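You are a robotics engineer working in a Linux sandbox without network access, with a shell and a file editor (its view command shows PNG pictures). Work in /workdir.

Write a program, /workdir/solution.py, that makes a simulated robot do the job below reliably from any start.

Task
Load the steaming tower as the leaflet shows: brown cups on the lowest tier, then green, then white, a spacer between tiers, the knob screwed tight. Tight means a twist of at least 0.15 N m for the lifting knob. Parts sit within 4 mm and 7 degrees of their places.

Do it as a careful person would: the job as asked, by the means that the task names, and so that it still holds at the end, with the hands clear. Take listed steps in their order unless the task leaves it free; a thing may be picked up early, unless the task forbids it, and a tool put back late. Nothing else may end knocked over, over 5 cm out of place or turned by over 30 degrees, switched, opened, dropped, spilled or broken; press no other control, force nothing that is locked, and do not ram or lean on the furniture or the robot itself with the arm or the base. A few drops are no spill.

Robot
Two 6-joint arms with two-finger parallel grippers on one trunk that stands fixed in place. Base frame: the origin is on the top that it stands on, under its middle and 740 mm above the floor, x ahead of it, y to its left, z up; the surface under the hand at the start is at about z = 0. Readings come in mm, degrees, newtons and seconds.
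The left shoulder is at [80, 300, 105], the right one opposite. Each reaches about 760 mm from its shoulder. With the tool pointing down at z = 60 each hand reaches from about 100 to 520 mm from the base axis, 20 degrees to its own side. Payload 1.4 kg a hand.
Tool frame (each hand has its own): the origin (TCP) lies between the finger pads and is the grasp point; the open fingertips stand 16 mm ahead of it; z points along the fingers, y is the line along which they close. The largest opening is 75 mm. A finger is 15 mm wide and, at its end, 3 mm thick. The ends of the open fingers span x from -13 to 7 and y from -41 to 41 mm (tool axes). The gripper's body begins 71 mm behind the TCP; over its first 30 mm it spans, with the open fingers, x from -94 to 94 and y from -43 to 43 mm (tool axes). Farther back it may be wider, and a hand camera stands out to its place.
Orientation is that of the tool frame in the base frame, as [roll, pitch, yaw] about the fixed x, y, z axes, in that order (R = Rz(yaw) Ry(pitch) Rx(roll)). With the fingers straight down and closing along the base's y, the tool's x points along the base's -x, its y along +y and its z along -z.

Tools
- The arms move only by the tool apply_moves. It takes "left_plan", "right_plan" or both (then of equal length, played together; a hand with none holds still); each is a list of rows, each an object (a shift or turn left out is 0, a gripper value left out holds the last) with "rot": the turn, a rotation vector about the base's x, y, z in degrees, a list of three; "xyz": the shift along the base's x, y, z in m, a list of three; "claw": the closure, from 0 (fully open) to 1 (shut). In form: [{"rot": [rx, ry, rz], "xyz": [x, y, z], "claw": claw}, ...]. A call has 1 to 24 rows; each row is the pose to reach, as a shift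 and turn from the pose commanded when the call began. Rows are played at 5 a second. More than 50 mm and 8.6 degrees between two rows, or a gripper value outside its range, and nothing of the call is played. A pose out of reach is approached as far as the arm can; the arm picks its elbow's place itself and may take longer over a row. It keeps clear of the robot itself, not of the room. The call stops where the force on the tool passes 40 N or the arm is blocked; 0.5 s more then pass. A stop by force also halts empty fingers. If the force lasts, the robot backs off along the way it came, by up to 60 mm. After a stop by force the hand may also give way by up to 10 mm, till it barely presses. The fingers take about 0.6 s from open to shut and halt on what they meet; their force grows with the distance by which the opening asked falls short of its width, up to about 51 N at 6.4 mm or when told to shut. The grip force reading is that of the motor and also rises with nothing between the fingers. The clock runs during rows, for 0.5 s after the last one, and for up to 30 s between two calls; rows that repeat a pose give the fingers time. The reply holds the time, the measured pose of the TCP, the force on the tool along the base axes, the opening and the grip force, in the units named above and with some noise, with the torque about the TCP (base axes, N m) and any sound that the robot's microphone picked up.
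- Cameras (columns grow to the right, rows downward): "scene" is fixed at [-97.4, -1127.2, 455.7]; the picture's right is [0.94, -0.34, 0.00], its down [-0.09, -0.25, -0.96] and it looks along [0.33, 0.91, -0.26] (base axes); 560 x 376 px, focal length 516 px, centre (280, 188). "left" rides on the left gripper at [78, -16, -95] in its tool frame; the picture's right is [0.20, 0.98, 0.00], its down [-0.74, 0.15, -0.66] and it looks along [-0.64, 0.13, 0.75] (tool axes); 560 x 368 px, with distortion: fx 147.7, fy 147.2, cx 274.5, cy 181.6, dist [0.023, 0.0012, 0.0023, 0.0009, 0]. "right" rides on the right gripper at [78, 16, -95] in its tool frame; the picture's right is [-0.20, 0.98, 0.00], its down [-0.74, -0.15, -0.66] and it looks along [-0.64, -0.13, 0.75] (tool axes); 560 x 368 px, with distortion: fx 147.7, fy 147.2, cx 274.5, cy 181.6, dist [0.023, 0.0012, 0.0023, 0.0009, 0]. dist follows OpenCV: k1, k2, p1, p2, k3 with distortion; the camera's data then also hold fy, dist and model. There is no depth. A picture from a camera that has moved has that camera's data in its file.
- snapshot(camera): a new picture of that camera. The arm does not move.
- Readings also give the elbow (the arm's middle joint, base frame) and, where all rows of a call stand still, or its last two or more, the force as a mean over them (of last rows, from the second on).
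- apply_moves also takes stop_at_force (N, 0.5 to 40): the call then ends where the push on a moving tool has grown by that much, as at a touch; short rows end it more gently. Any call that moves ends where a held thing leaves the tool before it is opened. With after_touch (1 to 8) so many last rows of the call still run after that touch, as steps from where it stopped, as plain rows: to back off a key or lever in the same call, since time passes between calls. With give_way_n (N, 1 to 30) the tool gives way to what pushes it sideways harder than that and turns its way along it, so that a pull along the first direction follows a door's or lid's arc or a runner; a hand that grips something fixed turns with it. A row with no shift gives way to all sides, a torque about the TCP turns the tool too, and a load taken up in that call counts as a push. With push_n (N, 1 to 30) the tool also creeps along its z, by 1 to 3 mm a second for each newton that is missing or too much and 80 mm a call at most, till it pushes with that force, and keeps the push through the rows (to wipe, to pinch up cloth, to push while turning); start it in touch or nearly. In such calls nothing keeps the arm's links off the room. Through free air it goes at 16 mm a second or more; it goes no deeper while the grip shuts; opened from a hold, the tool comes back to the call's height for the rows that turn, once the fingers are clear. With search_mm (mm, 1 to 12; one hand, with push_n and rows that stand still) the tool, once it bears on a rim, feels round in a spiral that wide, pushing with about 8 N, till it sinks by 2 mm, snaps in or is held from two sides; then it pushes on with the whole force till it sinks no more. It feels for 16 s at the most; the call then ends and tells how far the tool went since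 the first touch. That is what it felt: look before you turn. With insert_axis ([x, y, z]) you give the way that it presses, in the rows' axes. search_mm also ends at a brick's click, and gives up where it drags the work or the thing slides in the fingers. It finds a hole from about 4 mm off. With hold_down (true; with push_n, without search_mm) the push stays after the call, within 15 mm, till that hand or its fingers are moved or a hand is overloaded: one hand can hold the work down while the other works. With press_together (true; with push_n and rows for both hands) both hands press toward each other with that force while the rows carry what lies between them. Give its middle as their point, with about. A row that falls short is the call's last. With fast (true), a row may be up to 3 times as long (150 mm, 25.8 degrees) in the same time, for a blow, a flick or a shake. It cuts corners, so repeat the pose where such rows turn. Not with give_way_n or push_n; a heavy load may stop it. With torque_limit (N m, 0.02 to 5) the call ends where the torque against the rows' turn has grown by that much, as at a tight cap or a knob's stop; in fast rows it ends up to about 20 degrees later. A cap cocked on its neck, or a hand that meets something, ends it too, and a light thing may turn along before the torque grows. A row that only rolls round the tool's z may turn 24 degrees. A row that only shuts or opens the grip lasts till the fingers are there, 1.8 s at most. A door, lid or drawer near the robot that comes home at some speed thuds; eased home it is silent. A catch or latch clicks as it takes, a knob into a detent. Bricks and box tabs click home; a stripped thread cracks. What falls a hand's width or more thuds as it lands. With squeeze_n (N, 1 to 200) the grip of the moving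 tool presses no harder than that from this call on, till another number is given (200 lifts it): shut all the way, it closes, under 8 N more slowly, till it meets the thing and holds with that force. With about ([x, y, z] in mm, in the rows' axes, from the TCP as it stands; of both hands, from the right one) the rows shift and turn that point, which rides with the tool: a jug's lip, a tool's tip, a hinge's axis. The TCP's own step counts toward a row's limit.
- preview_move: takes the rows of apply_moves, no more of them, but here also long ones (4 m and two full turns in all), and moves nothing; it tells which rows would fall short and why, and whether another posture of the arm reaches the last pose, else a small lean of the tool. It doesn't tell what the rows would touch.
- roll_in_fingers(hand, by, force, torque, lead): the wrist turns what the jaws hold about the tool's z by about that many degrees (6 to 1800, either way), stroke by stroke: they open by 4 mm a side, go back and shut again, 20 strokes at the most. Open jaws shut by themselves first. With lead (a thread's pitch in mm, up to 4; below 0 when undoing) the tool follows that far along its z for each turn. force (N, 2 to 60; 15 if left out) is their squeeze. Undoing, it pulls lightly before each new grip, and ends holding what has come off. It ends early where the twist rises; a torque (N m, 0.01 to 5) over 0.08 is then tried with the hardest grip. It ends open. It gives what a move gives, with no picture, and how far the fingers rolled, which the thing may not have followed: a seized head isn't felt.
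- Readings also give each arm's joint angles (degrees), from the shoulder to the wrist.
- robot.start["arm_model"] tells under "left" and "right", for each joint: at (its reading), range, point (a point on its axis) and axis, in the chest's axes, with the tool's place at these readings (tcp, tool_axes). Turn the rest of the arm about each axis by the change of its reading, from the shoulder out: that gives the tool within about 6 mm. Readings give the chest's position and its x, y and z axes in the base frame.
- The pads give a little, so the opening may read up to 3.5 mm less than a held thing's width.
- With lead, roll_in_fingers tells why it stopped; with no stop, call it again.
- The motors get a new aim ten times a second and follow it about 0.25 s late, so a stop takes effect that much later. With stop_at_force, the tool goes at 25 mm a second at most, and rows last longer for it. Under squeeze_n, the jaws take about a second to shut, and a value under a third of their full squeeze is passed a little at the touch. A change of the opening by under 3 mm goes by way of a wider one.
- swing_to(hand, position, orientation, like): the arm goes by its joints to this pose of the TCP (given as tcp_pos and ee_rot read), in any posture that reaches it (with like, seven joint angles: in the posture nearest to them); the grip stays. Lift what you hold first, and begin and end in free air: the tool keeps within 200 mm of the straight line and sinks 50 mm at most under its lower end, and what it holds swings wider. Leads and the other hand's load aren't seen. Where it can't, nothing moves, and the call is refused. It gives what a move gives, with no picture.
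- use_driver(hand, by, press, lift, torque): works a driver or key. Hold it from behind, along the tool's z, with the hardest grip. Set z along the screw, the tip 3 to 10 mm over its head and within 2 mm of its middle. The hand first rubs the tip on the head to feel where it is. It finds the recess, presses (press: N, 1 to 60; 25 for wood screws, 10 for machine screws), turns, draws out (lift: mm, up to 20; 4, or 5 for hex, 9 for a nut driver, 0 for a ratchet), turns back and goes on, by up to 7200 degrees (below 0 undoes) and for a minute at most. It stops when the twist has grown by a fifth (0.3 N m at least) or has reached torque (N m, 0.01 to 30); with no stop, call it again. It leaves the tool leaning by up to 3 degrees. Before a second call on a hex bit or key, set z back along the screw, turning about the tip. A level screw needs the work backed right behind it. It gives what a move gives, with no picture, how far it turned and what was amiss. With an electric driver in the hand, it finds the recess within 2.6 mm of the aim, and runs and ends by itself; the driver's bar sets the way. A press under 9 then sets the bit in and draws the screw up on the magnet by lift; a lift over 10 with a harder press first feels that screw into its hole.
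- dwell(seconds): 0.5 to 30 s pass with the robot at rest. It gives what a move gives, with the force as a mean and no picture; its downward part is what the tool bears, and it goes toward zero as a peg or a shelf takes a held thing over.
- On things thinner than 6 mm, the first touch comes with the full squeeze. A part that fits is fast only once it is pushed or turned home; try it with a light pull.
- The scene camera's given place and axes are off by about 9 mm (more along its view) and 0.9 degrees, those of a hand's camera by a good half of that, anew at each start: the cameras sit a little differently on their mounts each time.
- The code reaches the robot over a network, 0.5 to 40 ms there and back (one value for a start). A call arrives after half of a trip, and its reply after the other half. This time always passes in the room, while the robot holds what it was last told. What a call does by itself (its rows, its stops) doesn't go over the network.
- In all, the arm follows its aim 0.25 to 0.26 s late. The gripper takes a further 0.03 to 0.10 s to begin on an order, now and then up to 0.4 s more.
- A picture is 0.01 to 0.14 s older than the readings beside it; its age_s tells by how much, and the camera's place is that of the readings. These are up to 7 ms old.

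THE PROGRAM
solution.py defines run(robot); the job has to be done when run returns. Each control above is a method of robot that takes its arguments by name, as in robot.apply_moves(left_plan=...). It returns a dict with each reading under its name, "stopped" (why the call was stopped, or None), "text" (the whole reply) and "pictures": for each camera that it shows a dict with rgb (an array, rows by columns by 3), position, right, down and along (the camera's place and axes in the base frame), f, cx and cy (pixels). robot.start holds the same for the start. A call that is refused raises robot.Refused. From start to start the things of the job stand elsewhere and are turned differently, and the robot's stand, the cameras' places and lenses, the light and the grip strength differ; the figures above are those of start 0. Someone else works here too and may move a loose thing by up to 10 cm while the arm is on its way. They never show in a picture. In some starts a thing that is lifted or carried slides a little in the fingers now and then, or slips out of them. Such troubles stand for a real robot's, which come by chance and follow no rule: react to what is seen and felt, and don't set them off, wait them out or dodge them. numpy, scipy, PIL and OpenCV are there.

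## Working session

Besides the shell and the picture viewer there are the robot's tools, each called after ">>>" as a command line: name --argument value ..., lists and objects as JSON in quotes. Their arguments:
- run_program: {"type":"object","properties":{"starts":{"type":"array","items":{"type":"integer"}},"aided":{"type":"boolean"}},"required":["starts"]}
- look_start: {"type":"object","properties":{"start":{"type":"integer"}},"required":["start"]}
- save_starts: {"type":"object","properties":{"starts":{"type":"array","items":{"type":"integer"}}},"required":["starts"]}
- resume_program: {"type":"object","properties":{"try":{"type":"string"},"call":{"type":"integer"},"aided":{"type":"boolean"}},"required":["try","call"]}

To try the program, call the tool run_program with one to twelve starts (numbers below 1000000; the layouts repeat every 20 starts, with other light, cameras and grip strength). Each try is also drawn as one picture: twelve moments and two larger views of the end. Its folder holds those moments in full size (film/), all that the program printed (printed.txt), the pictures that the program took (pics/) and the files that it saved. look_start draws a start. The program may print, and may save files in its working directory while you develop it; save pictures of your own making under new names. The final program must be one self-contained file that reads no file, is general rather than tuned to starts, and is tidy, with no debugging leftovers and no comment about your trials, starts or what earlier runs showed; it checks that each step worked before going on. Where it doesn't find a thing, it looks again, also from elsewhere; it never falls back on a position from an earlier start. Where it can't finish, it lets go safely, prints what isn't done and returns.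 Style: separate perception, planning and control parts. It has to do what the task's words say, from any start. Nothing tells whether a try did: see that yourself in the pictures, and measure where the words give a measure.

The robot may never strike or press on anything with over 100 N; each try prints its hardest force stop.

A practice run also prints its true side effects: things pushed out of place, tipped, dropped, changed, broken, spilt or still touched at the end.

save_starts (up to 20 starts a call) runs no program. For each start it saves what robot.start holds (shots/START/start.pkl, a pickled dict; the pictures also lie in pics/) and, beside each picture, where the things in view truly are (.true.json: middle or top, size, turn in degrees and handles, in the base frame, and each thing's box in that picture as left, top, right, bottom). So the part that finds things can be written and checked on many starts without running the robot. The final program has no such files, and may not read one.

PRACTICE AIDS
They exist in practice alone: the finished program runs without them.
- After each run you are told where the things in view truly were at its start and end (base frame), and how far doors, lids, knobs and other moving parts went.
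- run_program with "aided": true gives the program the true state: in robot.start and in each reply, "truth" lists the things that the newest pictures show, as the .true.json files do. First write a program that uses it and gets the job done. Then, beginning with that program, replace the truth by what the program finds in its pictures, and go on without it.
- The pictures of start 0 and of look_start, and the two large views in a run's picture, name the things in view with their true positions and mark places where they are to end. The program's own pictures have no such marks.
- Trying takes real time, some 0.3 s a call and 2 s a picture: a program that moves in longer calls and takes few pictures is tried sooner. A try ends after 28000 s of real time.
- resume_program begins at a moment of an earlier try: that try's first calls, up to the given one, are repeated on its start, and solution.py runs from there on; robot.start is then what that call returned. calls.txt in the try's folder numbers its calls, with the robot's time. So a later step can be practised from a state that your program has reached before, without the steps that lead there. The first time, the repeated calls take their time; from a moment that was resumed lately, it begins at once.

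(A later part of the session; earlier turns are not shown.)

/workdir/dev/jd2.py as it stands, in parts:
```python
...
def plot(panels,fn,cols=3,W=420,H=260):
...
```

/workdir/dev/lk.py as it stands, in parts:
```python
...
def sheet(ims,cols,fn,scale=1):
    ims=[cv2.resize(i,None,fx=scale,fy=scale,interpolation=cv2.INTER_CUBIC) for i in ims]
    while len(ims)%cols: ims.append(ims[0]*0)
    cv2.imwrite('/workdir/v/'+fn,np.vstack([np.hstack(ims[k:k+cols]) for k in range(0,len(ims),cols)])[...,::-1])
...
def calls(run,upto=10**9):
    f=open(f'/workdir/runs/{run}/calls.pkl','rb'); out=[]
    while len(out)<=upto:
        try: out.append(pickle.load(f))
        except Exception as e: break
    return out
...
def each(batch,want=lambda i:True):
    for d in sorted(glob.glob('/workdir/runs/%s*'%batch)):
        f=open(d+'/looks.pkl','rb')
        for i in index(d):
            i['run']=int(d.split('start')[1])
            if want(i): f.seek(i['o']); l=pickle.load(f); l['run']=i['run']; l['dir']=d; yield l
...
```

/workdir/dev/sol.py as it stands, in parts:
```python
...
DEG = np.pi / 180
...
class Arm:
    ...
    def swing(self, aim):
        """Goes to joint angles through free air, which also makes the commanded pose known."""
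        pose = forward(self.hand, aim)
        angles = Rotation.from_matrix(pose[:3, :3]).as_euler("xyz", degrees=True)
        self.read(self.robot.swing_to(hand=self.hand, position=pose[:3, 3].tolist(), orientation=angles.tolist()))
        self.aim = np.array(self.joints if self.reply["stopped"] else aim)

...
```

>>> run_program --starts '[220,221,222,223,224,225,226,227,228,229,230,231]' --aided true

```text
start 220: the program ran to its end; ended at 1054 s after 679 calls; force stops 0; side effects: none; picture: runs/020_start220/film.png
truly, at the start (base frame, mm): tower base middle [234.0, 51.0, 66.0], turned 90.0 degrees; bean cake cup middle [333.0, -291.0, 13.0], turned 136.0 degrees; bean cake cup middle [212.0, -85.0, 13.0], turned -82.0 degrees; bean cake cup middle [499.0, -180.0, 13.0], turned 20.0 degrees; bean cake cup middle [417.0, -182.0, 13.0], turned -121.0 degrees; tier spacer middle [351.0, 104.0, 13.0], turned -79.0 degrees; cup tier middle [428.0, 238.0, 9.0], turned -79.0 degrees; pandan cake cup middle [175.0, -285.0, 13.0], turned 3.0 degrees; pandan cake cup middle [497.0, -88.0, 13.0], turned 9.0 degrees; pandan cake cup middle [335.0, -180.0, 13.0], turned 98.0 degrees; pandan cake cup middle [578.0, -240.0, 13.0], turned 85.0 degrees; tier spacer middle [236.0, 261.0, 13.0], turned -76.0 degrees; cup tier middle [207.0, 411.0, 9.0], turned 1.0 degrees; shrimp cake cup middle [450.0, -306.0, 13.0], turned -63.0 degrees; shrimp cake cup middle [375.0, -14.0, 13.0], turned 58.0 degrees; shrimp cake cup middle [195.0, -178.0, 13.0], turned -4.0 degrees
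truly, at the end (base frame, mm): tower base middle [234.0, 51.0, 66.0], turned 90.0 degrees; cup tier middle [234.0, 51.0, 67.0], turned -90.0 degrees; pandan cake cup middle [234.0, 0.0, 63.0], turned 108.0 degrees; cup tier middle [234.0, 51.0, 110.0], turned -92.0 degrees; shrimp cake cup middle [284.0, 51.0, 106.0], turned -116.0 degrees; shrimp cake cup middle [235.0, 100.0, 106.0], turned -27.0 degrees; shrimp cake cup middle [234.0, 1.0, 106.0], turned 16.0 degrees; shrimp cake cup middle [184.0, 53.0, 106.0], turned -109.0 degrees; lifting knob middle [234.0, 51.0, 133.0], turned -169.0 degrees; long slat middle [347.0, -482.0, 17.0], turned 0.0 degrees; long slat middle [351.0, -434.0, 17.0], turned 1.0 degrees; long slat middle [343.0, -530.0, 17.0], turned -1.0 degrees; end slat middle [333.0, -380.0, 15.0], turned 0.0 degrees; mould board middle [333.0, -700.0, 13.0], turned -90.0 degrees; folded orange t-shirt middle [266.0, 805.0, 31.0], turned -89.0 degrees; folded orange t-shirt middle [258.0, 797.0, 10.0], turned -91.0 degrees
The tower is loaded and its knob is tight.

start 221: the program ran to its end; ended at 983 s after 671 calls; force stops 0; side effects: none; picture: runs/020_start221/film.png
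truly, at the start (base frame, mm): tower base middle [303.0, -155.0, 66.0], turned -91.0 degrees; bean cake cup middle [335.0, -467.0, 13.0], turned 145.0 degrees; bean cake cup middle [173.0, -255.0, 13.0], turned -102.0 degrees; bean cake cup middle [501.0, -377.0, 13.0], turned 2.0 degrees; bean cake cup middle [417.0, -382.0, 13.0], turned -121.0 degrees; tier spacer middle [308.0, -8.0, 13.0], turned -63.0 degrees; cup tier middle [437.0, 49.0, 9.0], turned -80.0 degrees; pandan cake cup middle [201.0, -448.0, 13.0], turned 29.0 degrees; pandan cake cup middle [499.0, -297.0, 13.0], turned -27.0 degrees; pandan cake cup middle [329.0, -382.0, 13.0], turned 94.0 degrees; pandan cake cup middle [515.0, -488.0, 13.0], turned 31.0 degrees; tier spacer middle [220.0, -37.0, 13.0], turned -100.0 degrees; cup tier middle [198.0, 160.0, 9.0], turned -97.0 degrees; shrimp cake cup middle [423.0, -468.0, 13.0], turned -71.0 degrees; shrimp cake cup middle [335.0, -297.0, 13.0], turned 51.0 degrees; shrimp cake cup middle [201.0, -342.0, 13.0], turned -96.0 degrees
truly, at the end (base frame, mm): tower base middle [319.0, -177.0, 66.0], turned 105.0 degrees; bean cake cup middle [308.0, -128.0, 20.0], turned 78.0 degrees; bean cake cup middle [270.0, -189.0, 20.0], turned 104.0 degrees; cup tier middle [319.0, -177.0, 110.0], turned 102.0 degrees; pandan cake cup middle [310.0, -128.0, 63.0], turned -123.0 degrees; pandan cake cup middle [270.0, -187.0, 63.0], turned -80.0 degrees; cup tier middle [319.0, -177.0, 67.0], turned 12.0 degrees; shrimp cake cup middle [269.0, -188.0, 106.0], turned 168.0 degrees; shrimp cake cup middle [308.0, -129.0, 106.0], turned -96.0 degrees; shrimp cake cup middle [329.0, -227.0, 106.0], turned -136.0 degrees; shrimp cake cup middle [367.0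, -167.0, 106.0], turned 2.0 degrees; lifting knob middle [319.0, -177.0, 133.0], turned -26.0 degrees; folded orange t-shirt middle [266.0, 605.0, 31.0], turned -89.0 degrees; folded orange t-shirt middle [258.0, 597.0, 10.0], turned -91.0 degrees; end slat middle [333.0, -580.0, 15.0], turned 0.0 degrees; long slat middle [351.0, -634.0, 17.0], turned 1.0 degrees
The tower is loaded and its knob is tight.

start 222: the program ran to its end; ended at 1068 s after 697 calls; force stops 0; side effects: none; picture: runs/020_start222/film.png
truly, at the start (base frame, mm): tower base middle [212.0, -154.0, 66.0], turned 93.0 degrees; bean cake cup middle [335.0, -467.0, 13.0], turned 145.0 degrees; bean cake cup middle [353.0, -199.0, 13.0], turned -99.0 degrees; bean cake cup middle [499.0, -380.0, 13.0], turned 20.0 degrees; bean cake cup middle [417.0, -382.0, 13.0], turned -121.0 degrees; tier spacer middle [254.0, -41.0, 13.0], turned -91.0 degrees; cup tier middle [401.0, -35.0, 9.0], turned -92.0 degrees; pandan cake cup middle [147.0, -453.0, 13.0], turned -25.0 degrees; pandan cake cup middle [499.0, -297.0, 13.0], turned -27.0 degrees; pandan cake cup middle [337.0, -387.0, 13.0], turned 95.0 degrees; pandan cake cup middle [512.0, -508.0, 13.0], turned 87.0 degrees; tier spacer middle [180.0, 33.0, 13.0], turned -82.0 degrees; cup tier middle [423.0, 208.0, 9.0], turned 31.0 degrees; shrimp cake cup middle [428.0, -493.0, 13.0], turned -56.0 degrees; shrimp cake cup middle [252.0, -291.0, 13.0], turned 31.0 degrees; shrimp cake cup middle [159.0, -365.0, 13.0], turned -72.0 degrees
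truly, at the end (base frame, mm): tower base middle [211.0, -153.0, 66.0], turned 90.0 degrees; bean cake cup middle [161.0, -154.0, 20.0], turned -68.0 degrees; bean cake cup middle [210.0, -104.0, 20.0], turned 168.0 degrees; cup tier middle [211.0, -153.0, 67.0], turned -91.0 degrees; pandan cake cup middle [159.0, -152.0, 63.0], turned 77.0 degrees; pandan cake cup middle [259.0, -154.0, 63.0], turned 147.0 degrees; pandan cake cup middle [211.0, -104.0, 63.0], turned -80.0 degrees; tier spacer middle [211.0, -154.0, 89.0], turned -110.0 degrees; cup tier middle [211.0, -153.0, 110.0], turned 0.0 degrees; shrimp cake cup middle [212.0, -202.0, 106.0], turned 11.0 degrees; shrimp cake cup middle [210.0, -103.0, 106.0], turned -164.0 degrees; shrimp cake cup middle [160.0, -154.0, 106.0], turned 55.0 degrees; shrimp cake cup middle [260.0, -153.0, 106.0], turned -159.0 degrees; lifting knob middle [211.0, -153.0, 133.0], turned -99.0 degrees; end slat middle [333.0, -580.0, 15.0], turned 0.0 degrees; long slat middle [351.0, -634.0, 17.0], turned 1.0 degrees
Step 1: the brown cup has left the fingers.
The tower is loaded and its knob is tight.

start 223: the program ran to its end; ended at 1215 s after 810 calls; force stops 0; side effects: none; picture: runs/020_start223/film.png
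truly, at the start (base frame, mm): tower base middle [322.0, -53.0, 66.0], turned -89.0 degrees; bean cake cup middle [335.0, -367.0, 13.0], turned 145.0 degrees; bean cake cup middle [190.0, -188.0, 13.0], turned -107.0 degrees; bean cake cup middle [499.0, -280.0, 13.0], turned 20.0 degrees; bean cake cup middle [417.0, -282.0, 13.0], turned -121.0 degrees; tier spacer middle [216.0, 72.0, 13.0], turned -56.0 degrees; cup tier middle [408.0, 151.0, 9.0], turned -73.0 degrees; pandan cake cup middle [149.0, -346.0, 13.0], turned -9.0 degrees; pandan cake cup middle [499.0, -197.0, 13.0], turned -27.0 degrees; pandan cake cup middle [335.0, -280.0, 13.0], turned 98.0 degrees; pandan cake cup middle [532.0, -390.0, 13.0], turned 44.0 degrees; tier spacer middle [258.0, 148.0, 13.0], turned -55.0 degrees; cup tier middle [293.0, 367.0, 9.0], turned 2.0 degrees; shrimp cake cup middle [424.0, -400.0, 13.0], turned -98.0 degrees; shrimp cake cup middle [335.0, -197.0, 13.0], turned 51.0 degrees; shrimp cake cup middle [245.0, -304.0, 13.0], turned -44.0 degrees
truly, at the end (base frame, mm): tower base middle [321.0, -53.0, 66.0], turned -90.0 degrees; bean cake cup middle [271.0, -55.0, 20.0], turned -72.0 degrees; bean cake cup middle [322.0, -4.0, 20.0], turned 156.0 degrees; cup tier middle [321.0, -54.0, 110.0], turned 0.0 degrees; pandan cake cup middle [371.0, -53.0, 63.0], turned 101.0 degrees; pandan cake cup middle [320.0, -4.0, 63.0], turned 143.0 degrees; pandan cake cup middle [271.0, -54.0, 63.0], turned -166.0 degrees; cup tier middle [321.0, -54.0, 67.0], turned -90.0 degrees; shrimp cake cup middle [271.0, -53.0, 106.0], turned -31.0 degrees; shrimp cake cup middle [372.0, -54.0, 106.0], turned -89.0 degrees; shrimp cake cup middle [320.0, -104.0, 106.0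], turned -1.0 degrees; shrimp cake cup middle [322.0, -4.0, 106.0], turned 139.0 degrees; lifting knob middle [321.0, -53.0, 133.0], turned -124.0 degrees; end slat middle [333.0, -480.0, 15.0], turned 0.0 degrees; long slat middle [351.0, -534.0, 17.0], turned 1.0 degrees; long slat middle [347.0, -582.0, 17.0], turned 0.0 degrees
Step 10: the hand does not get to its place.
Step 16: the white cup has left the fingers.
Step 18: the hand does not get to its place.
The tower is loaded and its knob is tight.

start 224: the program ran to its end; ended at 1182 s after 773 calls; force stops 0; side effects: none; picture: runs/020_start224/film.png
truly, at the start (base frame, mm): tower base middle [331.0, -53.0, 66.0], turned -93.0 degrees; bean cake cup middle [335.0, -367.0, 13.0], turned 145.0 degrees; bean cake cup middle [143.0, -109.0, 13.0], turned -54.0 degrees; bean cake cup middle [508.0, -284.0, 13.0], turned 7.0 degrees; bean cake cup middle [423.0, -283.0, 13.0], turned -113.0 degrees; tier spacer middle [206.0, 73.0, 13.0], turned -64.0 degrees; cup tier middle [380.0, 152.0, 9.0], turned -101.0 degrees; pandan cake cup middle [166.0, -354.0, 13.0], turned -8.0 degrees; pandan cake cup middle [499.0, -197.0, 13.0], turned -27.0 degrees; pandan cake cup middle [338.0, -280.0, 13.0], turned 99.0 degrees; pandan cake cup middle [588.0, -354.0, 13.0], turned 84.0 degrees; tier spacer middle [138.0, 98.0, 13.0], turned -103.0 degrees; cup tier middle [299.0, 384.0, 9.0], turned -139.0 degrees; shrimp cake cup middle [484.0, -383.0, 13.0], turned -89.0 degrees; shrimp cake cup middle [296.0, -194.0, 13.0], turned 60.0 degrees; shrimp cake cup middle [201.0, -200.0, 13.0], turned -66.0 degrees
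truly, at the end (base frame, mm): tower base middle [332.0, -51.0, 66.0], turned -93.0 degrees; tier spacer middle [332.0, -51.0, 89.0], turned -93.0 degrees; cup tier middle [332.0, -51.0, 110.0], turned -2.0 degrees; pandan cake cup middle [335.0, 0.0, 63.0], turned -175.0 degrees; pandan cake cup middle [330.0, -102.0, 63.0], turned 137.0 degrees; pandan cake cup middle [281.0, -50.0, 63.0], turned 103.0 degrees; cup tier middle [332.0, -51.0, 67.0], turned 178.0 degrees; shrimp cake cup middle [330.0, -101.0, 106.0], turned -46.0 degrees; shrimp cake cup middle [334.0, -2.0, 106.0], turned -100.0 degrees; shrimp cake cup middle [381.0, -53.0, 106.0], turned -22.0 degrees; shrimp cake cup middle [281.0, -50.0, 106.0], turned -140.0 degrees; lifting knob middle [332.0, -51.0, 133.0], turned -171.0 degrees; end slat middle [333.0, -480.0, 15.0], turned 0.0 degrees; long slat middle [351.0, -534.0, 17.0], turned 1.0 degrees; long slat middle [347.0, -582.0, 17.0], turned 0.0 degrees; long slat middle [343.0, -630.0, 17.0], turned -1.0 degrees
Step 6: the tier has left the fingers.
Step 14: the white cup or the tower has moved.
The tower is loaded and its knob is tight.

start 225: the program ran to its end; ended at 1076 s after 693 calls; force stops 0; side effects: none; picture: runs/020_start225/film.png
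truly, at the start (base frame, mm): tower base middle [329.0, 152.0, 66.0], turned -87.0 degrees; bean cake cup middle [335.0, -204.0, 13.0], turned 153.0 degrees; bean cake cup middle [142.0, 51.0, 13.0], turned -118.0 degrees; bean cake cup middle [514.0, -86.0, 13.0], turned 166.0 degrees; bean cake cup middle [417.0, -82.0, 13.0], turned -121.0 degrees; tier spacer middle [185.0, 269.0, 13.0], turned -127.0 degrees; cup tier middle [438.0, 350.0, 9.0], turned -78.0 degrees; pandan cake cup middle [135.0, -175.0, 13.0], turned 15.0 degrees; pandan cake cup middle [499.0, 3.0, 13.0], turned -27.0 degrees; pandan cake cup middle [336.0, -84.0, 13.0], turned 96.0 degrees; pandan cake cup middle [502.0, -195.0, 13.0], turned 66.0 degrees; tier spacer middle [297.0, 292.0, 13.0], turned -99.0 degrees; cup tier middle [206.0, 516.0, 9.0], turned -107.0 degrees; shrimp cake cup middle [417.0, -165.0, 13.0], turned -74.0 degrees; shrimp cake cup middle [336.0, 5.0, 13.0], turned -21.0 degrees; shrimp cake cup middle [132.0, -68.0, 13.0], turned -69.0 degrees
truly, at the end (base frame, mm): tower base middle [329.0, 153.0, 66.0], turned -88.0 degrees; bean cake cup middle [329.0, 102.0, 20.0], turned 73.0 degrees; bean cake cup middle [279.0, 152.0, 20.0], turned -155.0 degrees; cup tier middle [328.0, 153.0, 110.0], turned -90.0 degrees; pandan cake cup middle [279.0, 151.0, 63.0], turned -12.0 degrees; pandan cake cup middle [331.0, 104.0, 63.0], turned 98.0 degrees; cup tier middle [329.0, 153.0, 67.0], turned -177.0 degrees; shrimp cake cup middle [328.0, 103.0, 106.0], turned -117.0 degrees; shrimp cake cup middle [377.0, 153.0, 106.0], turned -14.0 degrees; shrimp cake cup middle [279.0, 152.0, 106.0], turned -106.0 degrees; shrimp cake cup middle [329.0, 202.0, 106.0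], turned -47.0 degrees; lifting knob middle [329.0, 153.0, 133.0], turned -34.0 degrees; long slat middle [343.0, -430.0, 17.0], turned -1.0 degrees; long slat middle [347.0, -382.0, 17.0], turned 0.0 degrees; mould board middle [333.0, -600.0, 13.0], turned -90.0 degrees; long slat middle [351.0, -334.0, 17.0], turned 1.0 degrees
The tower is loaded and its knob is tight.

start 226: the program ran to its end; ended at 1063 s after 685 calls; force stops 0; side effects: none; picture: runs/020_start226/film.png
truly, at the start (base frame, mm): tower base middle [183.0, 142.0, 66.0], turned 88.0 degrees; bean cake cup middle [335.0, -167.0, 13.0], turned 145.0 degrees; bean cake cup middle [219.0, 11.0, 13.0], turned -83.0 degrees; bean cake cup middle [499.0, -80.0, 13.0], turned 20.0 degrees; bean cake cup middle [417.0, -82.0, 13.0], turned -121.0 degrees; tier spacer middle [248.0, 270.0, 13.0], turned 74.0 degrees; cup tier middle [394.0, 301.0, 9.0], turned -70.0 degrees; pandan cake cup middle [194.0, -168.0, 13.0], turned -9.0 degrees; pandan cake cup middle [499.0, 3.0, 13.0], turned -27.0 degrees; pandan cake cup middle [335.0, -79.0, 13.0], turned 99.0 degrees; pandan cake cup middle [540.0, -202.0, 13.0], turned -168.0 degrees; tier spacer middle [203.0, 256.0, 13.0], turned -115.0 degrees; cup tier middle [211.0, 519.0, 9.0], turned -123.0 degrees; shrimp cake cup middle [430.0, -201.0, 13.0], turned -58.0 degrees; shrimp cake cup middle [369.0, 85.0, 13.0], turned 74.0 degrees; shrimp cake cup middle [215.0, -71.0, 13.0], turned -23.0 degrees
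truly, at the end (base frame, mm): tower base middle [182.0, 143.0, 66.0], turned 88.0 degrees; bean cake cup middle [180.0, 94.0, 20.0], turned 90.0 degrees; bean cake cup middle [133.0, 146.0, 20.0], turned -146.0 degrees; cup tier middle [182.0, 143.0, 67.0], turned -93.0 degrees; pandan cake cup middle [131.0, 146.0, 63.0], turned -72.0 degrees; pandan cake cup middle [179.0, 94.0, 63.0], turned -95.0 degrees; cup tier middle [182.0, 143.0, 110.0], turned 178.0 degrees; shrimp cake cup middle [179.0, 92.0, 106.0], turned -121.0 degrees; shrimp cake cup middle [233.0, 140.0, 106.0], turned 72.0 degrees; shrimp cake cup middle [133.0, 145.0, 106.0], turned -10.0 degrees; shrimp cake cup middle [185.0, 194.0, 106.0], turned 66.0 degrees; lifting knob middle [182.0, 143.0, 133.0], turned -167.0 degrees; long slat middle [343.0, -430.0, 17.0], turned -1.0 degrees; long slat middle [347.0, -382.0, 17.0], turned 0.0 degrees; mould board middle [333.0, -600.0, 13.0], turned -90.0 degrees; long slat middle [351.0, -334.0, 17.0], turned 1.0 degrees
The tower is loaded and its knob is tight.

start 227: the program ran to its end; ended at 1056 s after 703 calls; force stops 0; side effects: none; picture: runs/020_start227/film.png
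truly, at the start (base frame, mm): tower base middle [351.0, -160.0, 66.0], turned -89.0 degrees; bean cake cup middle [335.0, -467.0, 13.0], turned 145.0 degrees; bean cake cup middle [202.0, -238.0, 13.0], turned -98.0 degrees; bean cake cup middle [499.0, -380.0, 13.0], turned 20.0 degrees; bean cake cup middle [417.0, -382.0, 13.0], turned -121.0 degrees; tier spacer middle [186.0, -71.0, 13.0], turned -68.0 degrees; cup tier middle [433.0, 49.0, 9.0], turned -82.0 degrees; pandan cake cup middle [246.0, -500.0, 13.0], turned -29.0 degrees; pandan cake cup middle [499.0, -297.0, 13.0], turned -27.0 degrees; pandan cake cup middle [337.0, -378.0, 13.0], turned 89.0 degrees; pandan cake cup middle [595.0, -425.0, 13.0], turned 50.0 degrees; tier spacer middle [225.0, -17.0, 13.0], turned -99.0 degrees; cup tier middle [267.0, 172.0, 9.0], turned -141.0 degrees; shrimp cake cup middle [508.0, -461.0, 13.0], turned -86.0 degrees; shrimp cake cup middle [335.0, -297.0, 13.0], turned 51.0 degrees; shrimp cake cup middle [202.0, -320.0, 13.0], turned -38.0 degrees
truly, at the end (base frame, mm): tower base middle [335.0, -179.0, 66.0], turned 86.0 degrees; bean cake cup middle [332.0, -230.0, 20.0], turned 29.0 degrees; cup tier middle [335.0, -180.0, 67.0], turned 86.0 degrees; pandan cake cup middle [340.0, -130.0, 63.0], turned -37.0 degrees; cup tier middle [335.0, -179.0, 110.0], turned -8.0 degrees; shrimp cake cup middle [287.0, -172.0, 106.0], turned -125.0 degrees; shrimp cake cup middle [328.0, -229.0, 106.0], turned -107.0 degrees; shrimp cake cup middle [385.0, -186.0, 106.0], turned -167.0 degrees; shrimp cake cup middle [343.0, -129.0, 106.0], turned 12.0 degrees; lifting knob middle [335.0, -179.0, 133.0], turned -76.0 degrees; folded orange t-shirt middle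 [266.0, 605.0, 31.0], turned -89.0 degrees; folded orange t-shirt middle [258.0, 597.0, 10.0], turned -91.0 degrees; end slat middle [333.0, -580.0, 15.0], turned 0.0 degrees; long slat middle [351.0, -634.0, 17.0], turned 1.0 degrees; long slat middle [347.0, -682.0, 17.0], turned 0.0 degrees; long slat middle [343.0, -730.0, 17.0], turned -1.0 degrees
Step 1: the brown cup is not seen on its seat.
The tower is loaded and its knob is tight.

start 228: the program ran to its end; ended at 1313 s after 868 calls; force stops 0; side effects: none; picture: runs/020_start228/film.png
truly, at the start (base frame, mm): tower base middle [284.0, 146.0, 66.0], turned -90.0 degrees; bean cake cup middle [334.0, -173.0, 13.0], turned 146.0 degrees; bean cake cup middle [201.0, 11.0, 13.0], turned -97.0 degrees; bean cake cup middle [525.0, -90.0, 13.0], turned 7.0 degrees; bean cake cup middle [417.0, -82.0, 13.0], turned -121.0 degrees; tier spacer middle [288.0, 316.0, 13.0], turned -100.0 degrees; cup tier middle [443.0, 342.0, 9.0], turned -85.0 degrees; pandan cake cup middle [235.0, -167.0, 13.0], turned -1.0 degrees; pandan cake cup middle [500.0, -7.0, 13.0], turned -12.0 degrees; pandan cake cup middle [335.0, -80.0, 13.0], turned 98.0 degrees; pandan cake cup middle [566.0, -195.0, 13.0], turned 150.0 degrees; tier spacer middle [154.0, 206.0, 13.0], turned 165.0 degrees; cup tier middle [193.0, 510.0, 9.0], turned -79.0 degrees; shrimp cake cup middle [459.0, -164.0, 13.0], turned -100.0 degrees; shrimp cake cup middle [335.0, 3.0, 13.0], turned 51.0 degrees; shrimp cake cup middle [218.0, -81.0, 13.0], turned -48.0 degrees
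truly, at the end (base frame, mm): tower base middle [285.0, 145.0, 66.0], turned -90.0 degrees; bean cake cup middle [284.0, 94.0, 20.0], turned 18.0 degrees; cup tier middle [284.0, 145.0, 67.0], turned -91.0 degrees; pandan cake cup middle [234.0, 146.0, 63.0], turned -141.0 degrees; pandan cake cup middle [282.0, 95.0, 63.0], turned -156.0 degrees; cup tier middle [285.0, 145.0, 110.0], turned 179.0 degrees; shrimp cake cup middle [284.0, 94.0, 106.0], turned -90.0 degrees; shrimp cake cup middle [286.0, 195.0, 106.0], turned 155.0 degrees; shrimp cake cup middle [235.0, 146.0, 106.0], turned -17.0 degrees; shrimp cake cup middle [335.0, 145.0, 106.0], turned 88.0 degrees; lifting knob middle [285.0, 145.0, 133.0], turned 138.0 degrees; long slat middle [343.0, -430.0, 17.0], turned -1.0 degrees; long slat middle [347.0, -382.0, 17.0], turned 0.0 degrees; mould board middle [333.0, -600.0, 13.0], turned -90.0 degrees; long slat middle [351.0, -334.0, 17.0], turned 1.0 degrees; end slat middle [333.0, -280.0, 15.0], turned 0.0 degrees
Step 1: the brown cup is not where it was.
Step 2: the brown cup has left the fingers.
Step 3: the brown cup is not seen on its seat.
Step 10: no clear way was found.
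Step 14: the hand does not get to its place.
Step 17: the hand does not get to its place.
The tower is loaded and its knob is tight.

start 229: the program ran to its end; ended at 1172 s after 764 calls; force stops 0; side effects: none; picture: runs/020_start229/film.png
truly, at the start (base frame, mm): tower base middle [300.0, 138.0, 66.0], turned -89.0 degrees; bean cake cup middle [334.0, -186.0, 13.0], turned 117.0 degrees; bean cake cup middle [253.0, 5.0, 13.0], turned -90.0 degrees; bean cake cup middle [519.0, -84.0, 13.0], turned 2.0 degrees; bean cake cup middle [417.0, -82.0, 13.0], turned -121.0 degrees; tier spacer middle [159.0, 218.0, 13.0], turned -95.0 degrees; cup tier middle [430.0, 341.0, 9.0], turned -80.0 degrees; pandan cake cup middle [236.0, -194.0, 13.0], turned 23.0 degrees; pandan cake cup middle [443.0, 86.0, 13.0], turned 4.0 degrees; pandan cake cup middle [338.0, -98.0, 13.0], turned 93.0 degrees; pandan cake cup middle [555.0, -175.0, 13.0], turned 54.0 degrees; tier spacer middle [215.0, 293.0, 13.0], turned -62.0 degrees; cup tier middle [200.0, 475.0, 9.0], turned -139.0 degrees; shrimp cake cup middle [438.0, -198.0, 13.0], turned -81.0 degrees; shrimp cake cup middle [335.0, 3.0, 13.0], turned 51.0 degrees; shrimp cake cup middle [236.0, -73.0, 13.0], turned -173.0 degrees
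truly, at the end (base frame, mm): tower base middle [299.0, 138.0, 66.0], turned -89.0 degrees; bean cake cup middle [299.0, 87.0, 20.0], turned 43.0 degrees; bean cake cup middle [249.0, 137.0, 20.0], turned 48.0 degrees; cup tier middle [299.0, 138.0, 67.0], turned -90.0 degrees; pandan cake cup middle [298.0, 87.0, 63.0], turned -66.0 degrees; pandan cake cup middle [249.0, 138.0, 63.0], turned 106.0 degrees; cup tier middle [299.0, 138.0, 110.0], turned 91.0 degrees; shrimp cake cup middle [299.0, 88.0, 106.0], turned 40.0 degrees; shrimp cake cup middle [349.0, 139.0, 106.0], turned 51.0 degrees; shrimp cake cup middle [298.0, 188.0, 106.0], turned -142.0 degrees; shrimp cake cup middle [250.0, 136.0, 106.0], turned -29.0 degrees; lifting knob middle [299.0, 138.0, 133.0], turned -57.0 degrees; long slat middle [343.0, -430.0, 17.0], turned -1.0 degrees; long slat middle [347.0, -382.0, 17.0], turned 0.0 degrees; mould board middle [333.0, -600.0, 13.0], turned -90.0 degrees; long slat middle [351.0, -334.0, 17.0], turned 1.0 degrees
Step 12: the tier has left the fingers.
Step 15: the hand does not get to its place.
The tower is loaded and its knob is tight.

start 230: the program ran to its end; ended at 1122 s after 728 calls; force stops 0; side effects: none; picture: runs/020_start230/film.png
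truly, at the start (base frame, mm): tower base middle [247.0, -51.0, 66.0], turned -1.0 degrees; bean cake cup middle [334.0, -385.0, 13.0], turned 129.0 degrees; bean cake cup middle [220.0, -183.0, 13.0], turned -90.0 degrees; bean cake cup middle [538.0, -294.0, 13.0], turned 25.0 degrees; bean cake cup middle [446.0, -282.0, 13.0], turned -113.0 degrees; tier spacer middle [378.0, -57.0, 13.0], turned -107.0 degrees; cup tier middle [438.0, 150.0, 9.0], turned -78.0 degrees; pandan cake cup middle [230.0, -397.0, 13.0], turned -21.0 degrees; pandan cake cup middle [499.0, -197.0, 13.0], turned -27.0 degrees; pandan cake cup middle [351.0, -283.0, 13.0], turned 92.0 degrees; pandan cake cup middle [539.0, -412.0, 13.0], turned -157.0 degrees; tier spacer middle [232.0, 121.0, 13.0], turned -104.0 degrees; cup tier middle [234.0, 308.0, 9.0], turned -112.0 degrees; shrimp cake cup middle [429.0, -393.0, 13.0], turned -84.0 degrees; shrimp cake cup middle [300.0, -192.0, 13.0], turned 53.0 degrees; shrimp cake cup middle [179.0, -302.0, 13.0], turned -50.0 degrees
truly, at the end (base frame, mm): tower base middle [247.0, -51.0, 66.0], turned -1.0 degrees; bean cake cup middle [248.0, 0.0, 20.0], turned -157.0 degrees; bean cake cup middle [198.0, -49.0, 20.0], turned -9.0 degrees; cup tier middle [247.0, -51.0, 67.0], turned 179.0 degrees; pandan cake cup middle [249.0, 0.0, 63.0], turned 143.0 degrees; pandan cake cup middle [197.0, -51.0, 63.0], turned 89.0 degrees; cup tier middle [247.0, -51.0, 110.0], turned 179.0 degrees; shrimp cake cup middle [248.0, -2.0, 106.0], turned -18.0 degrees; shrimp cake cup middle [197.0, -49.0, 106.0], turned 112.0 degrees; shrimp cake cup middle [246.0, -102.0, 106.0], turned 32.0 degrees; shrimp cake cup middle [298.0, -51.0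, 106.0], turned -167.0 degrees; lifting knob middle [247.0, -51.0, 133.0], turned -160.0 degrees; end slat middle [333.0, -480.0, 15.0], turned 0.0 degrees; long slat middle [351.0, -534.0, 17.0], turned 1.0 degrees; long slat middle [347.0, -582.0, 17.0], turned 0.0 degrees; long slat middle [343.0, -630.0, 17.0], turned -1.0 degrees
Step 4: the brown cup is not where it was.
The tower is loaded and its knob is tight.

start 231: the program ran to its end; ended at 1065 s after 703 calls; force stops 0; side effects: none; picture: runs/020_start231/film.png
truly, at the start (base frame, mm): tower base middle [300.0, 5.0, 66.0], turned -91.0 degrees; bean cake cup middle [334.0, -324.0, 13.0], turned 149.0 degrees; bean cake cup middle [166.0, -79.0, 13.0], turned -57.0 degrees; bean cake cup middle [506.0, -238.0, 13.0], turned 8.0 degrees; bean cake cup middle [417.0, -232.0, 13.0], turned -121.0 degrees; tier spacer middle [135.0, 13.0, 13.0], turned -59.0 degrees; cup tier middle [438.0, 200.0, 9.0], turned -78.0 degrees; pandan cake cup middle [225.0, -353.0, 13.0], turned -10.0 degrees; pandan cake cup middle [499.0, -147.0, 13.0], turned -27.0 degrees; pandan cake cup middle [335.0, -230.0, 13.0], turned 98.0 degrees; pandan cake cup middle [504.0, -333.0, 13.0], turned 73.0 degrees; tier spacer middle [247.0, 173.0, 13.0], turned 6.0 degrees; cup tier middle [234.0, 338.0, 9.0], turned -98.0 degrees; shrimp cake cup middle [417.0, -315.0, 13.0], turned -74.0 degrees; shrimp cake cup middle [302.0, -152.0, 13.0], turned 80.0 degrees; shrimp cake cup middle [169.0, -247.0, 13.0], turned -20.0 degrees
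truly, at the end (base frame, mm): tower base middle [300.0, 4.0, 66.0], turned -91.0 degrees; cup tier middle [300.0, 5.0, 67.0], turned -92.0 degrees; pandan cake cup middle [249.0, 6.0, 63.0], turned 103.0 degrees; pandan cake cup middle [349.0, 2.0, 63.0], turned 124.0 degrees; cup tier middle [300.0, 5.0, 110.0], turned -91.0 degrees; shrimp cake cup middle [349.0, 4.0, 106.0], turned -135.0 degrees; shrimp cake cup middle [250.0, 6.0, 106.0], turned 154.0 degrees; shrimp cake cup middle [299.0, -44.0, 106.0], turned 39.0 degrees; shrimp cake cup middle [301.0, 55.0, 106.0], turned -14.0 degrees; lifting knob middle [300.0, 4.0, 133.0], turned -99.0 degrees; end slat middle [333.0, -430.0, 15.0], turned 0.0 degrees; long slat middle [351.0, -484.0, 17.0], turned 1.0 degrees; long slat middle [347.0, -532.0, 17.0], turned 0.0 degrees; long slat middle [343.0, -580.0, 17.0], turned -1.0 degrees; folded orange t-shirt middle [258.0, 747.0, 10.0], turned -91.0 degrees; mould board middle [333.0, -750.0, 13.0], turned -90.0 degrees
Step 11: the spacer is not where it was.
The tower is loaded and its knob is tight.
```

```bash
cd /workdir/runs; grep -H -B7 "does not get to its place" 020_*/log.txt | sed 's/020_start//; s/.log.txt//' | cut -c1-140; grep -H "track" 020_start22[17]/log.txt | grep -E "\[ *-?[0-9]{2,}\.[0-9]* +|\. +-?[0-9]{2,}\.[0-9]* +" | grep -E "track [0-9]+ \[.*[0-9]{2}\." | cut -c1-120
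```

```text
223-[280 409] PLACED green cup [('bean c', -1.8, 0.3, 20.0, -90.0, 0), ('pandan', -0.8, 0.3, 63.0, 102.0, 0)]
223-[280 409] PLAN green cup right cost 15 [ 151.  -346.8] tilt -10 seat [ -0. -50.  57.] spot None
223-[283 417]   track 0 [0. 0. 0.]
223-[285 418]   glide z47.6 miss [ 1.8  0.9 26. ] [-0.4 -0.6  0.1] F 0 w 70.1
223-[287 420]   glide z47.6 miss [ 3.  -0.3 22.2] [-0.7 -0.9  0.1] F 0 w 70.1
223-[289 421]   glide z47.6 miss [ 3.3 -1.  19.5] [-0.8 -1.   0.1] F 0 w 70.1
223-[291 423]   glide z47.6 miss [ 3.  -2.3 17.1] [-0.6 -0.9 -0.1] F 0 w 70.1
223:[291 423] HITCH in pick the hand does not get to its place
--
223-[717 1073]   closed 28.7 27.5
223-[725 1085]   wind False of 130 did 119 z 145.0 F [-4.3  3.2  0.2] T 0.03 lag6 1.5 [15 15 17 16 14 12 13 16 14 13 14 15 12 17 14] [('towe
223-[727 1086]   track 18 [-0.2  0.1 -0.1]
223-[729 1092]   glide z147.2 miss [-0.5  1.   3.8] [-0.8  0.4  0.1] F [ 1.4 -2.7  0.4] w 47.8
223-[730 1094]   glide z147.2 miss [ 1.  -2.9 -0.6] [-0.6  0.4  0.1] F [-1.5  3.1 -1.6] w 47.8
223-[731 1095]   glide z147.2 miss [ 0.1  2.4 -6.7] [0.9 0.9 0.2] F [ 2.2 -3.9  1.6] w 47.8
223-[732 1096]   glide z147.2 miss [ 4.3 -6.  10.9] [-2.1 -0.9  0. ] F [ 0.5  0.  -0.7] w 47.8
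223:[732 1096] HITCH in stroke the hand does not get to its place
--
228-[483 723] PLAN white cup left cost 11 [333.1   2.3] tilt 5 seat [ -0.9  50.  100. ] spot None
228-[486 729]   track 0 [0. 0. 0.]
228-[488 731]   track 0 [0. 0. 0.]
228-[489 732]   glide z47.4 miss [  2.    0.1 -10.6] [1.2 1.1 0.3] F [-0.5 -0.3  1.2] w 70.1
228-[490 734]   glide z47.4 miss [-2.5  3.4 -8.5] [1.6 2.4 0.3] F [ 1.2 -1.2 -0.7] w 70.1
228-[491 735]   glide z47.4 miss [-1.5  0.5 -8.4] [0.6 2.3 0.4] F [ 0.5 -1.1 -1.2] w 70.1
228-[492 736]   glide z47.4 miss [-1.9  0.3 -8.3] [ 1.3  1.6 -0.1] F [ 0.6  0.1 -1.6] w 70.1
228:[492 736] HITCH in pick the hand does not get to its place
--
228-[588 867]   glide z42.9 miss [-2.1 -0.4 -2.7] [0.8 2.1 0. ] F [-1.1 -0.2 -1. ] w 48.0
228-[589 869]   glide z42.9 miss [ 3.7  0.6 -5.1] [1.6 0.4 0. ] F [ 4.3 -1.1  0.3] w 48.0
228-[590 870]   glide z42.9 miss [ 2.9 -0.6 -5.3] [ 1.2  0.6 -0.1] F [ 1.1 -0.6 -0.2] w 48.0
228-[591 871]   glide z26.9 miss [ 2.  -0.5 -4.2] [ 1.2  0.3 -0.1] F [ 3.9 -1.2  0. ] w 48.0
228-[592 872]   glide z26.9 miss [-2.3  1.5 -3.2] [1.7 1.3 0.2] F [-0.7 -0.1 -1.2] w 48.0
228-[594 873]   glide z26.9 miss [ 2.3 -0.3  1. ] [0.8 0.3 0.2] F [-1.6  0.5 -1.1] w 48.0
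228-[595 874]   glide z26.9 miss [-2.5 -0.6 -9.5] [ 1.3  2.8 -0.1] F [-4.   1.1  0.6] w 48.0
228:[595 874] HITCH in pick the hand does not get to its place
--
229-[461 666]   hold [ 1.2 -0.1  4.9] d [ 0. -0.  0.] [-0.  0. -0.] w 51.0
229-[461 666]   track 24 [ 0.3 -0.  -0.3]
229-[463 667]   hold [ 1.2 -0.1  4.9] d [-0.  0. -0.] [-0.  0.  0.] w 51.0
229-[463 667]   track 24 [-0.  -0.5  0.1]
229-[464 668]   glide z144.1 miss [-5.7 -6.1 -9.9] [0.8 0.3 0.1] F [0.2 0.3 1.3] w 51.0
229-[465 669]   glide z144.1 miss [-3.  -5.6 -6.2] [ 1.2 -0.6  0. ] F [1.7 3.  1.1] w 51.0
229-[466 671]   glide z144.1 miss [-2.1 -4.4 -6.6] [ 1.4 -0.7 -0. ] F [-0.9 -2.2 -1.7] w 51.0
229:[466 671] HITCH in lower the hand does not get to its place
020_start221/log.txt:[460 624]   track 22 [-12.9 -11.9  15.8]
020_start227/log.txt:[489 684]   track 24 [-13.9 -20.2  -6.5]
```

```bash
cd /workdir/dev; grep -h -B12 -A3 "^\[460 624\]   track" ../runs/020_start221/log.txt | cut -c1-120;  grep -h -B5 -A3 "^\[489 684\]   track" ../runs/020_start227/log.txt | cut -c1-120; cat > t47.py <<'EOF'
from lk import *
for run,a,b in ((223,690,750),(228,440,500),(229,430,480)):
    last=-99
    for l in each('020_start%d'%run,lambda i:a<i['n']<b):
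        if l['n']-last<6: continue
        last=l['n']; A=l['job'].arms[l['shot'].hand]; print(run,l['n'],A.hand[0],A.bias/DEG,A.drag/DEG,np.round(A.joints/DEG))
EOF
python t47.py
```

```text
[445 601]   closed 29.2 31.4
[447 603]   glide z71.5 miss [ 1.7  0.5 -0.4] [-0.1  0.2 -0. ] F [-4.3 -1.2 -1.7] w 29.2
[448 603]   hold [ 0.6 -0.  -1.4] d [ 0. -0.  0.] [-0. -0.  0.] w 29.2
[450 606]   hold [ 0.9 -0.  -3.3] d [ 0.2 -0.  -1.9] [-0. -0. -0.] w 29.2
[450 606]   track 27 [ 0.4 -0.2 -0.2]
[452 609]   hold [ 0.9 -0.  -3.3] d [ 0. -0.  0.] [ 0.  0. -0.] w 29.2
[452 609]   track 29 [-1.  -0.6 -0. ]
[453 610]   glide z162.7 miss [-1.2 -0.8 -0.6] [ 0.   0.5 -0.3] F [2.5 0.7 1.4] w 29.2
[454 611]   glide z162.7 miss [-0.3 -0.1  0.4] [ 0.1 -0.  -0.1] F [ 2.1 -0.2  0.4] w 29.2
[455 613]   nod -15.0 moved [  1.8   1.5 -12.2] F [-2.7 -0.9  0.6]
[456 613]   hold [ 0.9 -0.  -3.3] d [ 0. -0. -0.] [-0. -0. -0.] w 29.2
[458 622]   wind False of 30 did 162 z 149.8 F [-5.3 -3.8  0.9] T 0.02 lag6 -0.0 [15  0] [('tower ', 8.0, 5.3, 66.0, -93
[460 624]   track 22 [-12.9 -11.9  15.8]
[460 624] PLACED knob [('tower ', -2.6, -2.4, 66.0, 105.0, 0), ('tier s', -2.6, -2.4, 89.0, 116.0, 0), ('cup ti', -2.6, 
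[462 627]   glide z152.2 miss [-0.2  0.2 -0.4] [ 0.2 -0.1  0. ] F [1.6 1.1 0.7] w 48.0
[463 629]   closed 28.7 26.3
[482 671]   glide z163.7 miss [-1.5 -0.4  0.4] [0.4 0.3 0. ] F [0.1 0.  0.4] w 28.7
[483 673]   glide z163.7 miss [-0.5  0.   0.5] [ 0.3  0.2 -0.3] F [ 0.6 -0.6  0.1] w 28.7
[484 674]   nod -14.7 moved [  2.4  -0.2 -12.3] F [-2.4 -0.2 -0.7]
[485 674]   hold [ 2.1  0.  -1.4] d [0. 0. 0.] [ 0. -0. -0.] w 28.7
[487 683]   wind False of 25 did 172 z 150.4 F [-6.  -5.7 -0.9] T 0.04 lag6 -1.1 [15 -7] []
[489 684]   track 24 [-13.9 -20.2  -6.5]
[489 684] PLACED knob [('tower ', 2.3, 3.4, 66.0, 86.0, 0), ('tier s', 3.3, 3.4, 89.0, 67.0, 0), ('cup ti', 2.3, 3.4, 68
[491 686]   track 33 [-1.3 -0.1  0. ]
[493 689]   glide z152.2 miss [-1.1  0.3  0.3] [0.1 0.1 0.2] F [-0.7  0.8  0.5] w 48.4
223 701 l [ 0.1   0.31 -0.6   0.6  -0.08  0.42] [0.07 0.36 0.6  0.32 0.23 0.13] [-51.  34.  55.  79.  19.  54.]
223 714 l [ 0.11  0.38 -0.6   0.6  -0.11  0.4 ] [0.07 0.4  0.6  0.36 0.22 0.14] [-51.  35.  54.  79.  20.  54.]
223 727 l [ 0.09  0.32 -0.6   0.54 -0.08  0.46] [0.08 0.37 0.6  0.33 0.22 0.15] [-51.  34.  54.  79.  19.  53.]
223 734 l [ 0.07  0.11 -0.38  0.47 -0.08  0.41] [0.09 0.37 0.36 0.3  0.21 0.19] [-55.  36.  45.  86. -15. -68.]
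228 442 l [-0.02 -0.6  -0.09  0.5  -0.6   0.07] [0.19 0.36 0.22 0.25 0.45 0.18] [  0. -19. 104.  85.   2. -15.]
228 448 l [-0.12 -0.6   0.01  0.4  -0.6  -0.2 ] [0.24 0.37 0.21 0.28 0.42 0.18] [-31.  14.  90.  82.   1. -16.]
228 456 l [-0.14 -0.6   0.18  0.24 -0.55 -0.03] [0.25 0.28 0.12 0.31 0.4  0.09] [-66.  40.  63.  74.   2.   3.]
228 463 l [-0.19 -0.6   0.58 -0.6  -0.59 -0.24] [0.28 0.6  0.32 0.36 0.38 0.09] [-66.  40.  71.  67.   2.   4.]
228 470 l [-0.36 -0.6   0.45 -0.46 -0.51 -0.38] [0.28 0.54 0.15 0.23 0.34 0.08] [-56.  13.  82.  84.   1.   3.]
228 480 l [-0.5  -0.6   0.36  0.09 -0.47 -0.6 ] [0.25 0.6  0.1  0.33 0.32 0.2 ] [-39.  -1. 106.  74.   1.   0.]
228 486 l [-0.46 -0.6   0.56 -0.12 -0.5  -0.56] [0.23 0.55 0.2  0.41 0.33 0.17] [-45.  38.  59.  81.   0. -13.]
228 494 l [-0.47 -0.6   0.6  -0.6  -0.6  -0.44] [0.21 0.5  0.3  0.35 0.35 0.23] [-45.  42.  59.  79.   0. -12.]
229 431 l [ 0.06 -0.24 -0.1  -0.06 -0.07 -0.03] [ 0.04  0.14  0.07 -0.04  0.14  0.21] [-65.  39.  62.  74.   1.   3.]
229 439 l [ 0.1  -0.17 -0.16 -0.02 -0.08  0.01] [ 0.09  0.09  0.06 -0.06  0.13  0.22] [-27.   3. 101.  71.   1.  10.]
229 447 r [ 0.16  0.02 -0.59  0.1   0.1   0.37] [ 0.01  0.27  0.22 -0.    0.25  0.1 ] [ 20.  39.  66.  79.   3. -36.]
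229 454 r [ 0.16  0.16 -0.6   0.53 -0.03  0.6 ] [ 0.01  0.28  0.18 -0.14  0.32  0.24] [ 20.  41.  72.  72.   2. -36.]
229 461 r [ 0.3   0.6  -0.6   0.6   0.09  0.6 ] [0.08 0.38 0.38 0.07 0.38 0.13] [  64.   29.   58.   85.    3. -113.]
229 470 r [ 0.3   0.52 -0.6   0.58  0.1   0.6 ] [ 0.09  0.51  0.15 -0.01  0.47  0.26] [20. 32. 78. 77.  0.  1.]
229 477 r [ 0.27  0.36 -0.6   0.6  -0.06  0.6 ] [0.08 0.42 0.24 0.01 0.54 0.29] [20. 32. 78. 77. -1.  1.]
```

```bash
cd /workdir/dev; for f in ../runs/0{14,15,19,20}_*/log.txt; do grep -m1 " wind " $f | awk '{printf "%s/%s ", $6, $8}'; done; echo; cat > t48.py <<'EOF'
from lk import *
import matplotlib; matplotlib.use('Agg'); import matplotlib.pyplot as plt
fig,ax=plt.subplots(4,1,figsize=(13,10))
for A,(run,h) in zip(ax,((223,'left'),(228,'left'),(229,'right'),(220,'right'))):
    B=np.array([[l['n'],*l['job'].arms[h].bias/DEG] for l in each('020_start%d'%run)])
    A.plot(B[:,0],B[:,1:],'.-',ms=2); A.set_title('%d %s'%(run,h))
    for n,(name,kw,r) in enumerate(calls('020_start%d'%run)):
        if name=='swing_to' and kw['hand']==h: A.axvline(n,c='k',lw=.5)
ax[0].legend('123456'); plt.tight_layout(); plt.savefig('/workdir/v/a.png',dpi=80)
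EOF
python t48.py
```

```text
65/59 85/73 90/75 65/58 115/102 75/60 85/74 115/104 110/102 85/73 80/76 110/106 100/88 50/46 110/104 115/107 90/75 65/57 85/75 105/90 30/162 105/92 80/73 75/62 110/106 90/76 25/172 115/105 110/103 75/61 80/77 Traceback (most recent call last):
  File "/workdir/dev/t48.py", line 2, in <module>
    import matplotlib; matplotlib.use('Agg'); import matplotlib.pyplot as plt
    ^^^^^^^^^^^^^^^^^
ModuleNotFoundError: No module named 'matplotlib'
```

```bash
cd /workdir/dev; cat > t48.py <<'EOF'
from lk import *
ims=[];C=[(255,0,0),(0,160,0),(0,0,255),(200,150,0),(200,0,200),(0,170,170)]
for run,h in ((223,'left'),(228,'left'),(229,'right'),(220,'right')):
    im=np.full((200,1350,3),255,np.uint8)
    B=np.array([[l['n'],*l['job'].arms[h].bias/DEG] for l in each('020_start%d'%run)])
    for n in range(0,900,100): cv2.putText(im,str(n),(int(n*1.5),195),0,.4,(0,0,0))
    for n,(name,kw,r) in enumerate(calls('020_start%d'%run)):
        if name=='swing_to' and kw['hand']==h: cv2.line(im,(int(n*1.5),0),(int(n*1.5),200),(150,150,150))
    for k in range(6): cv2.polylines(im,[np.c_[B[:,0]*1.5,100-B[:,k+1]*140].astype(np.int32)],False,C[k])
    cv2.putText(im,'%d %s'%(run,h),(4,14),0,.5,(0,0,0)); im[-1]=0; ims.append(im)
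sheet(ims,1,'a.png')
EOF
python t48.py
```

```text
(no output)
```

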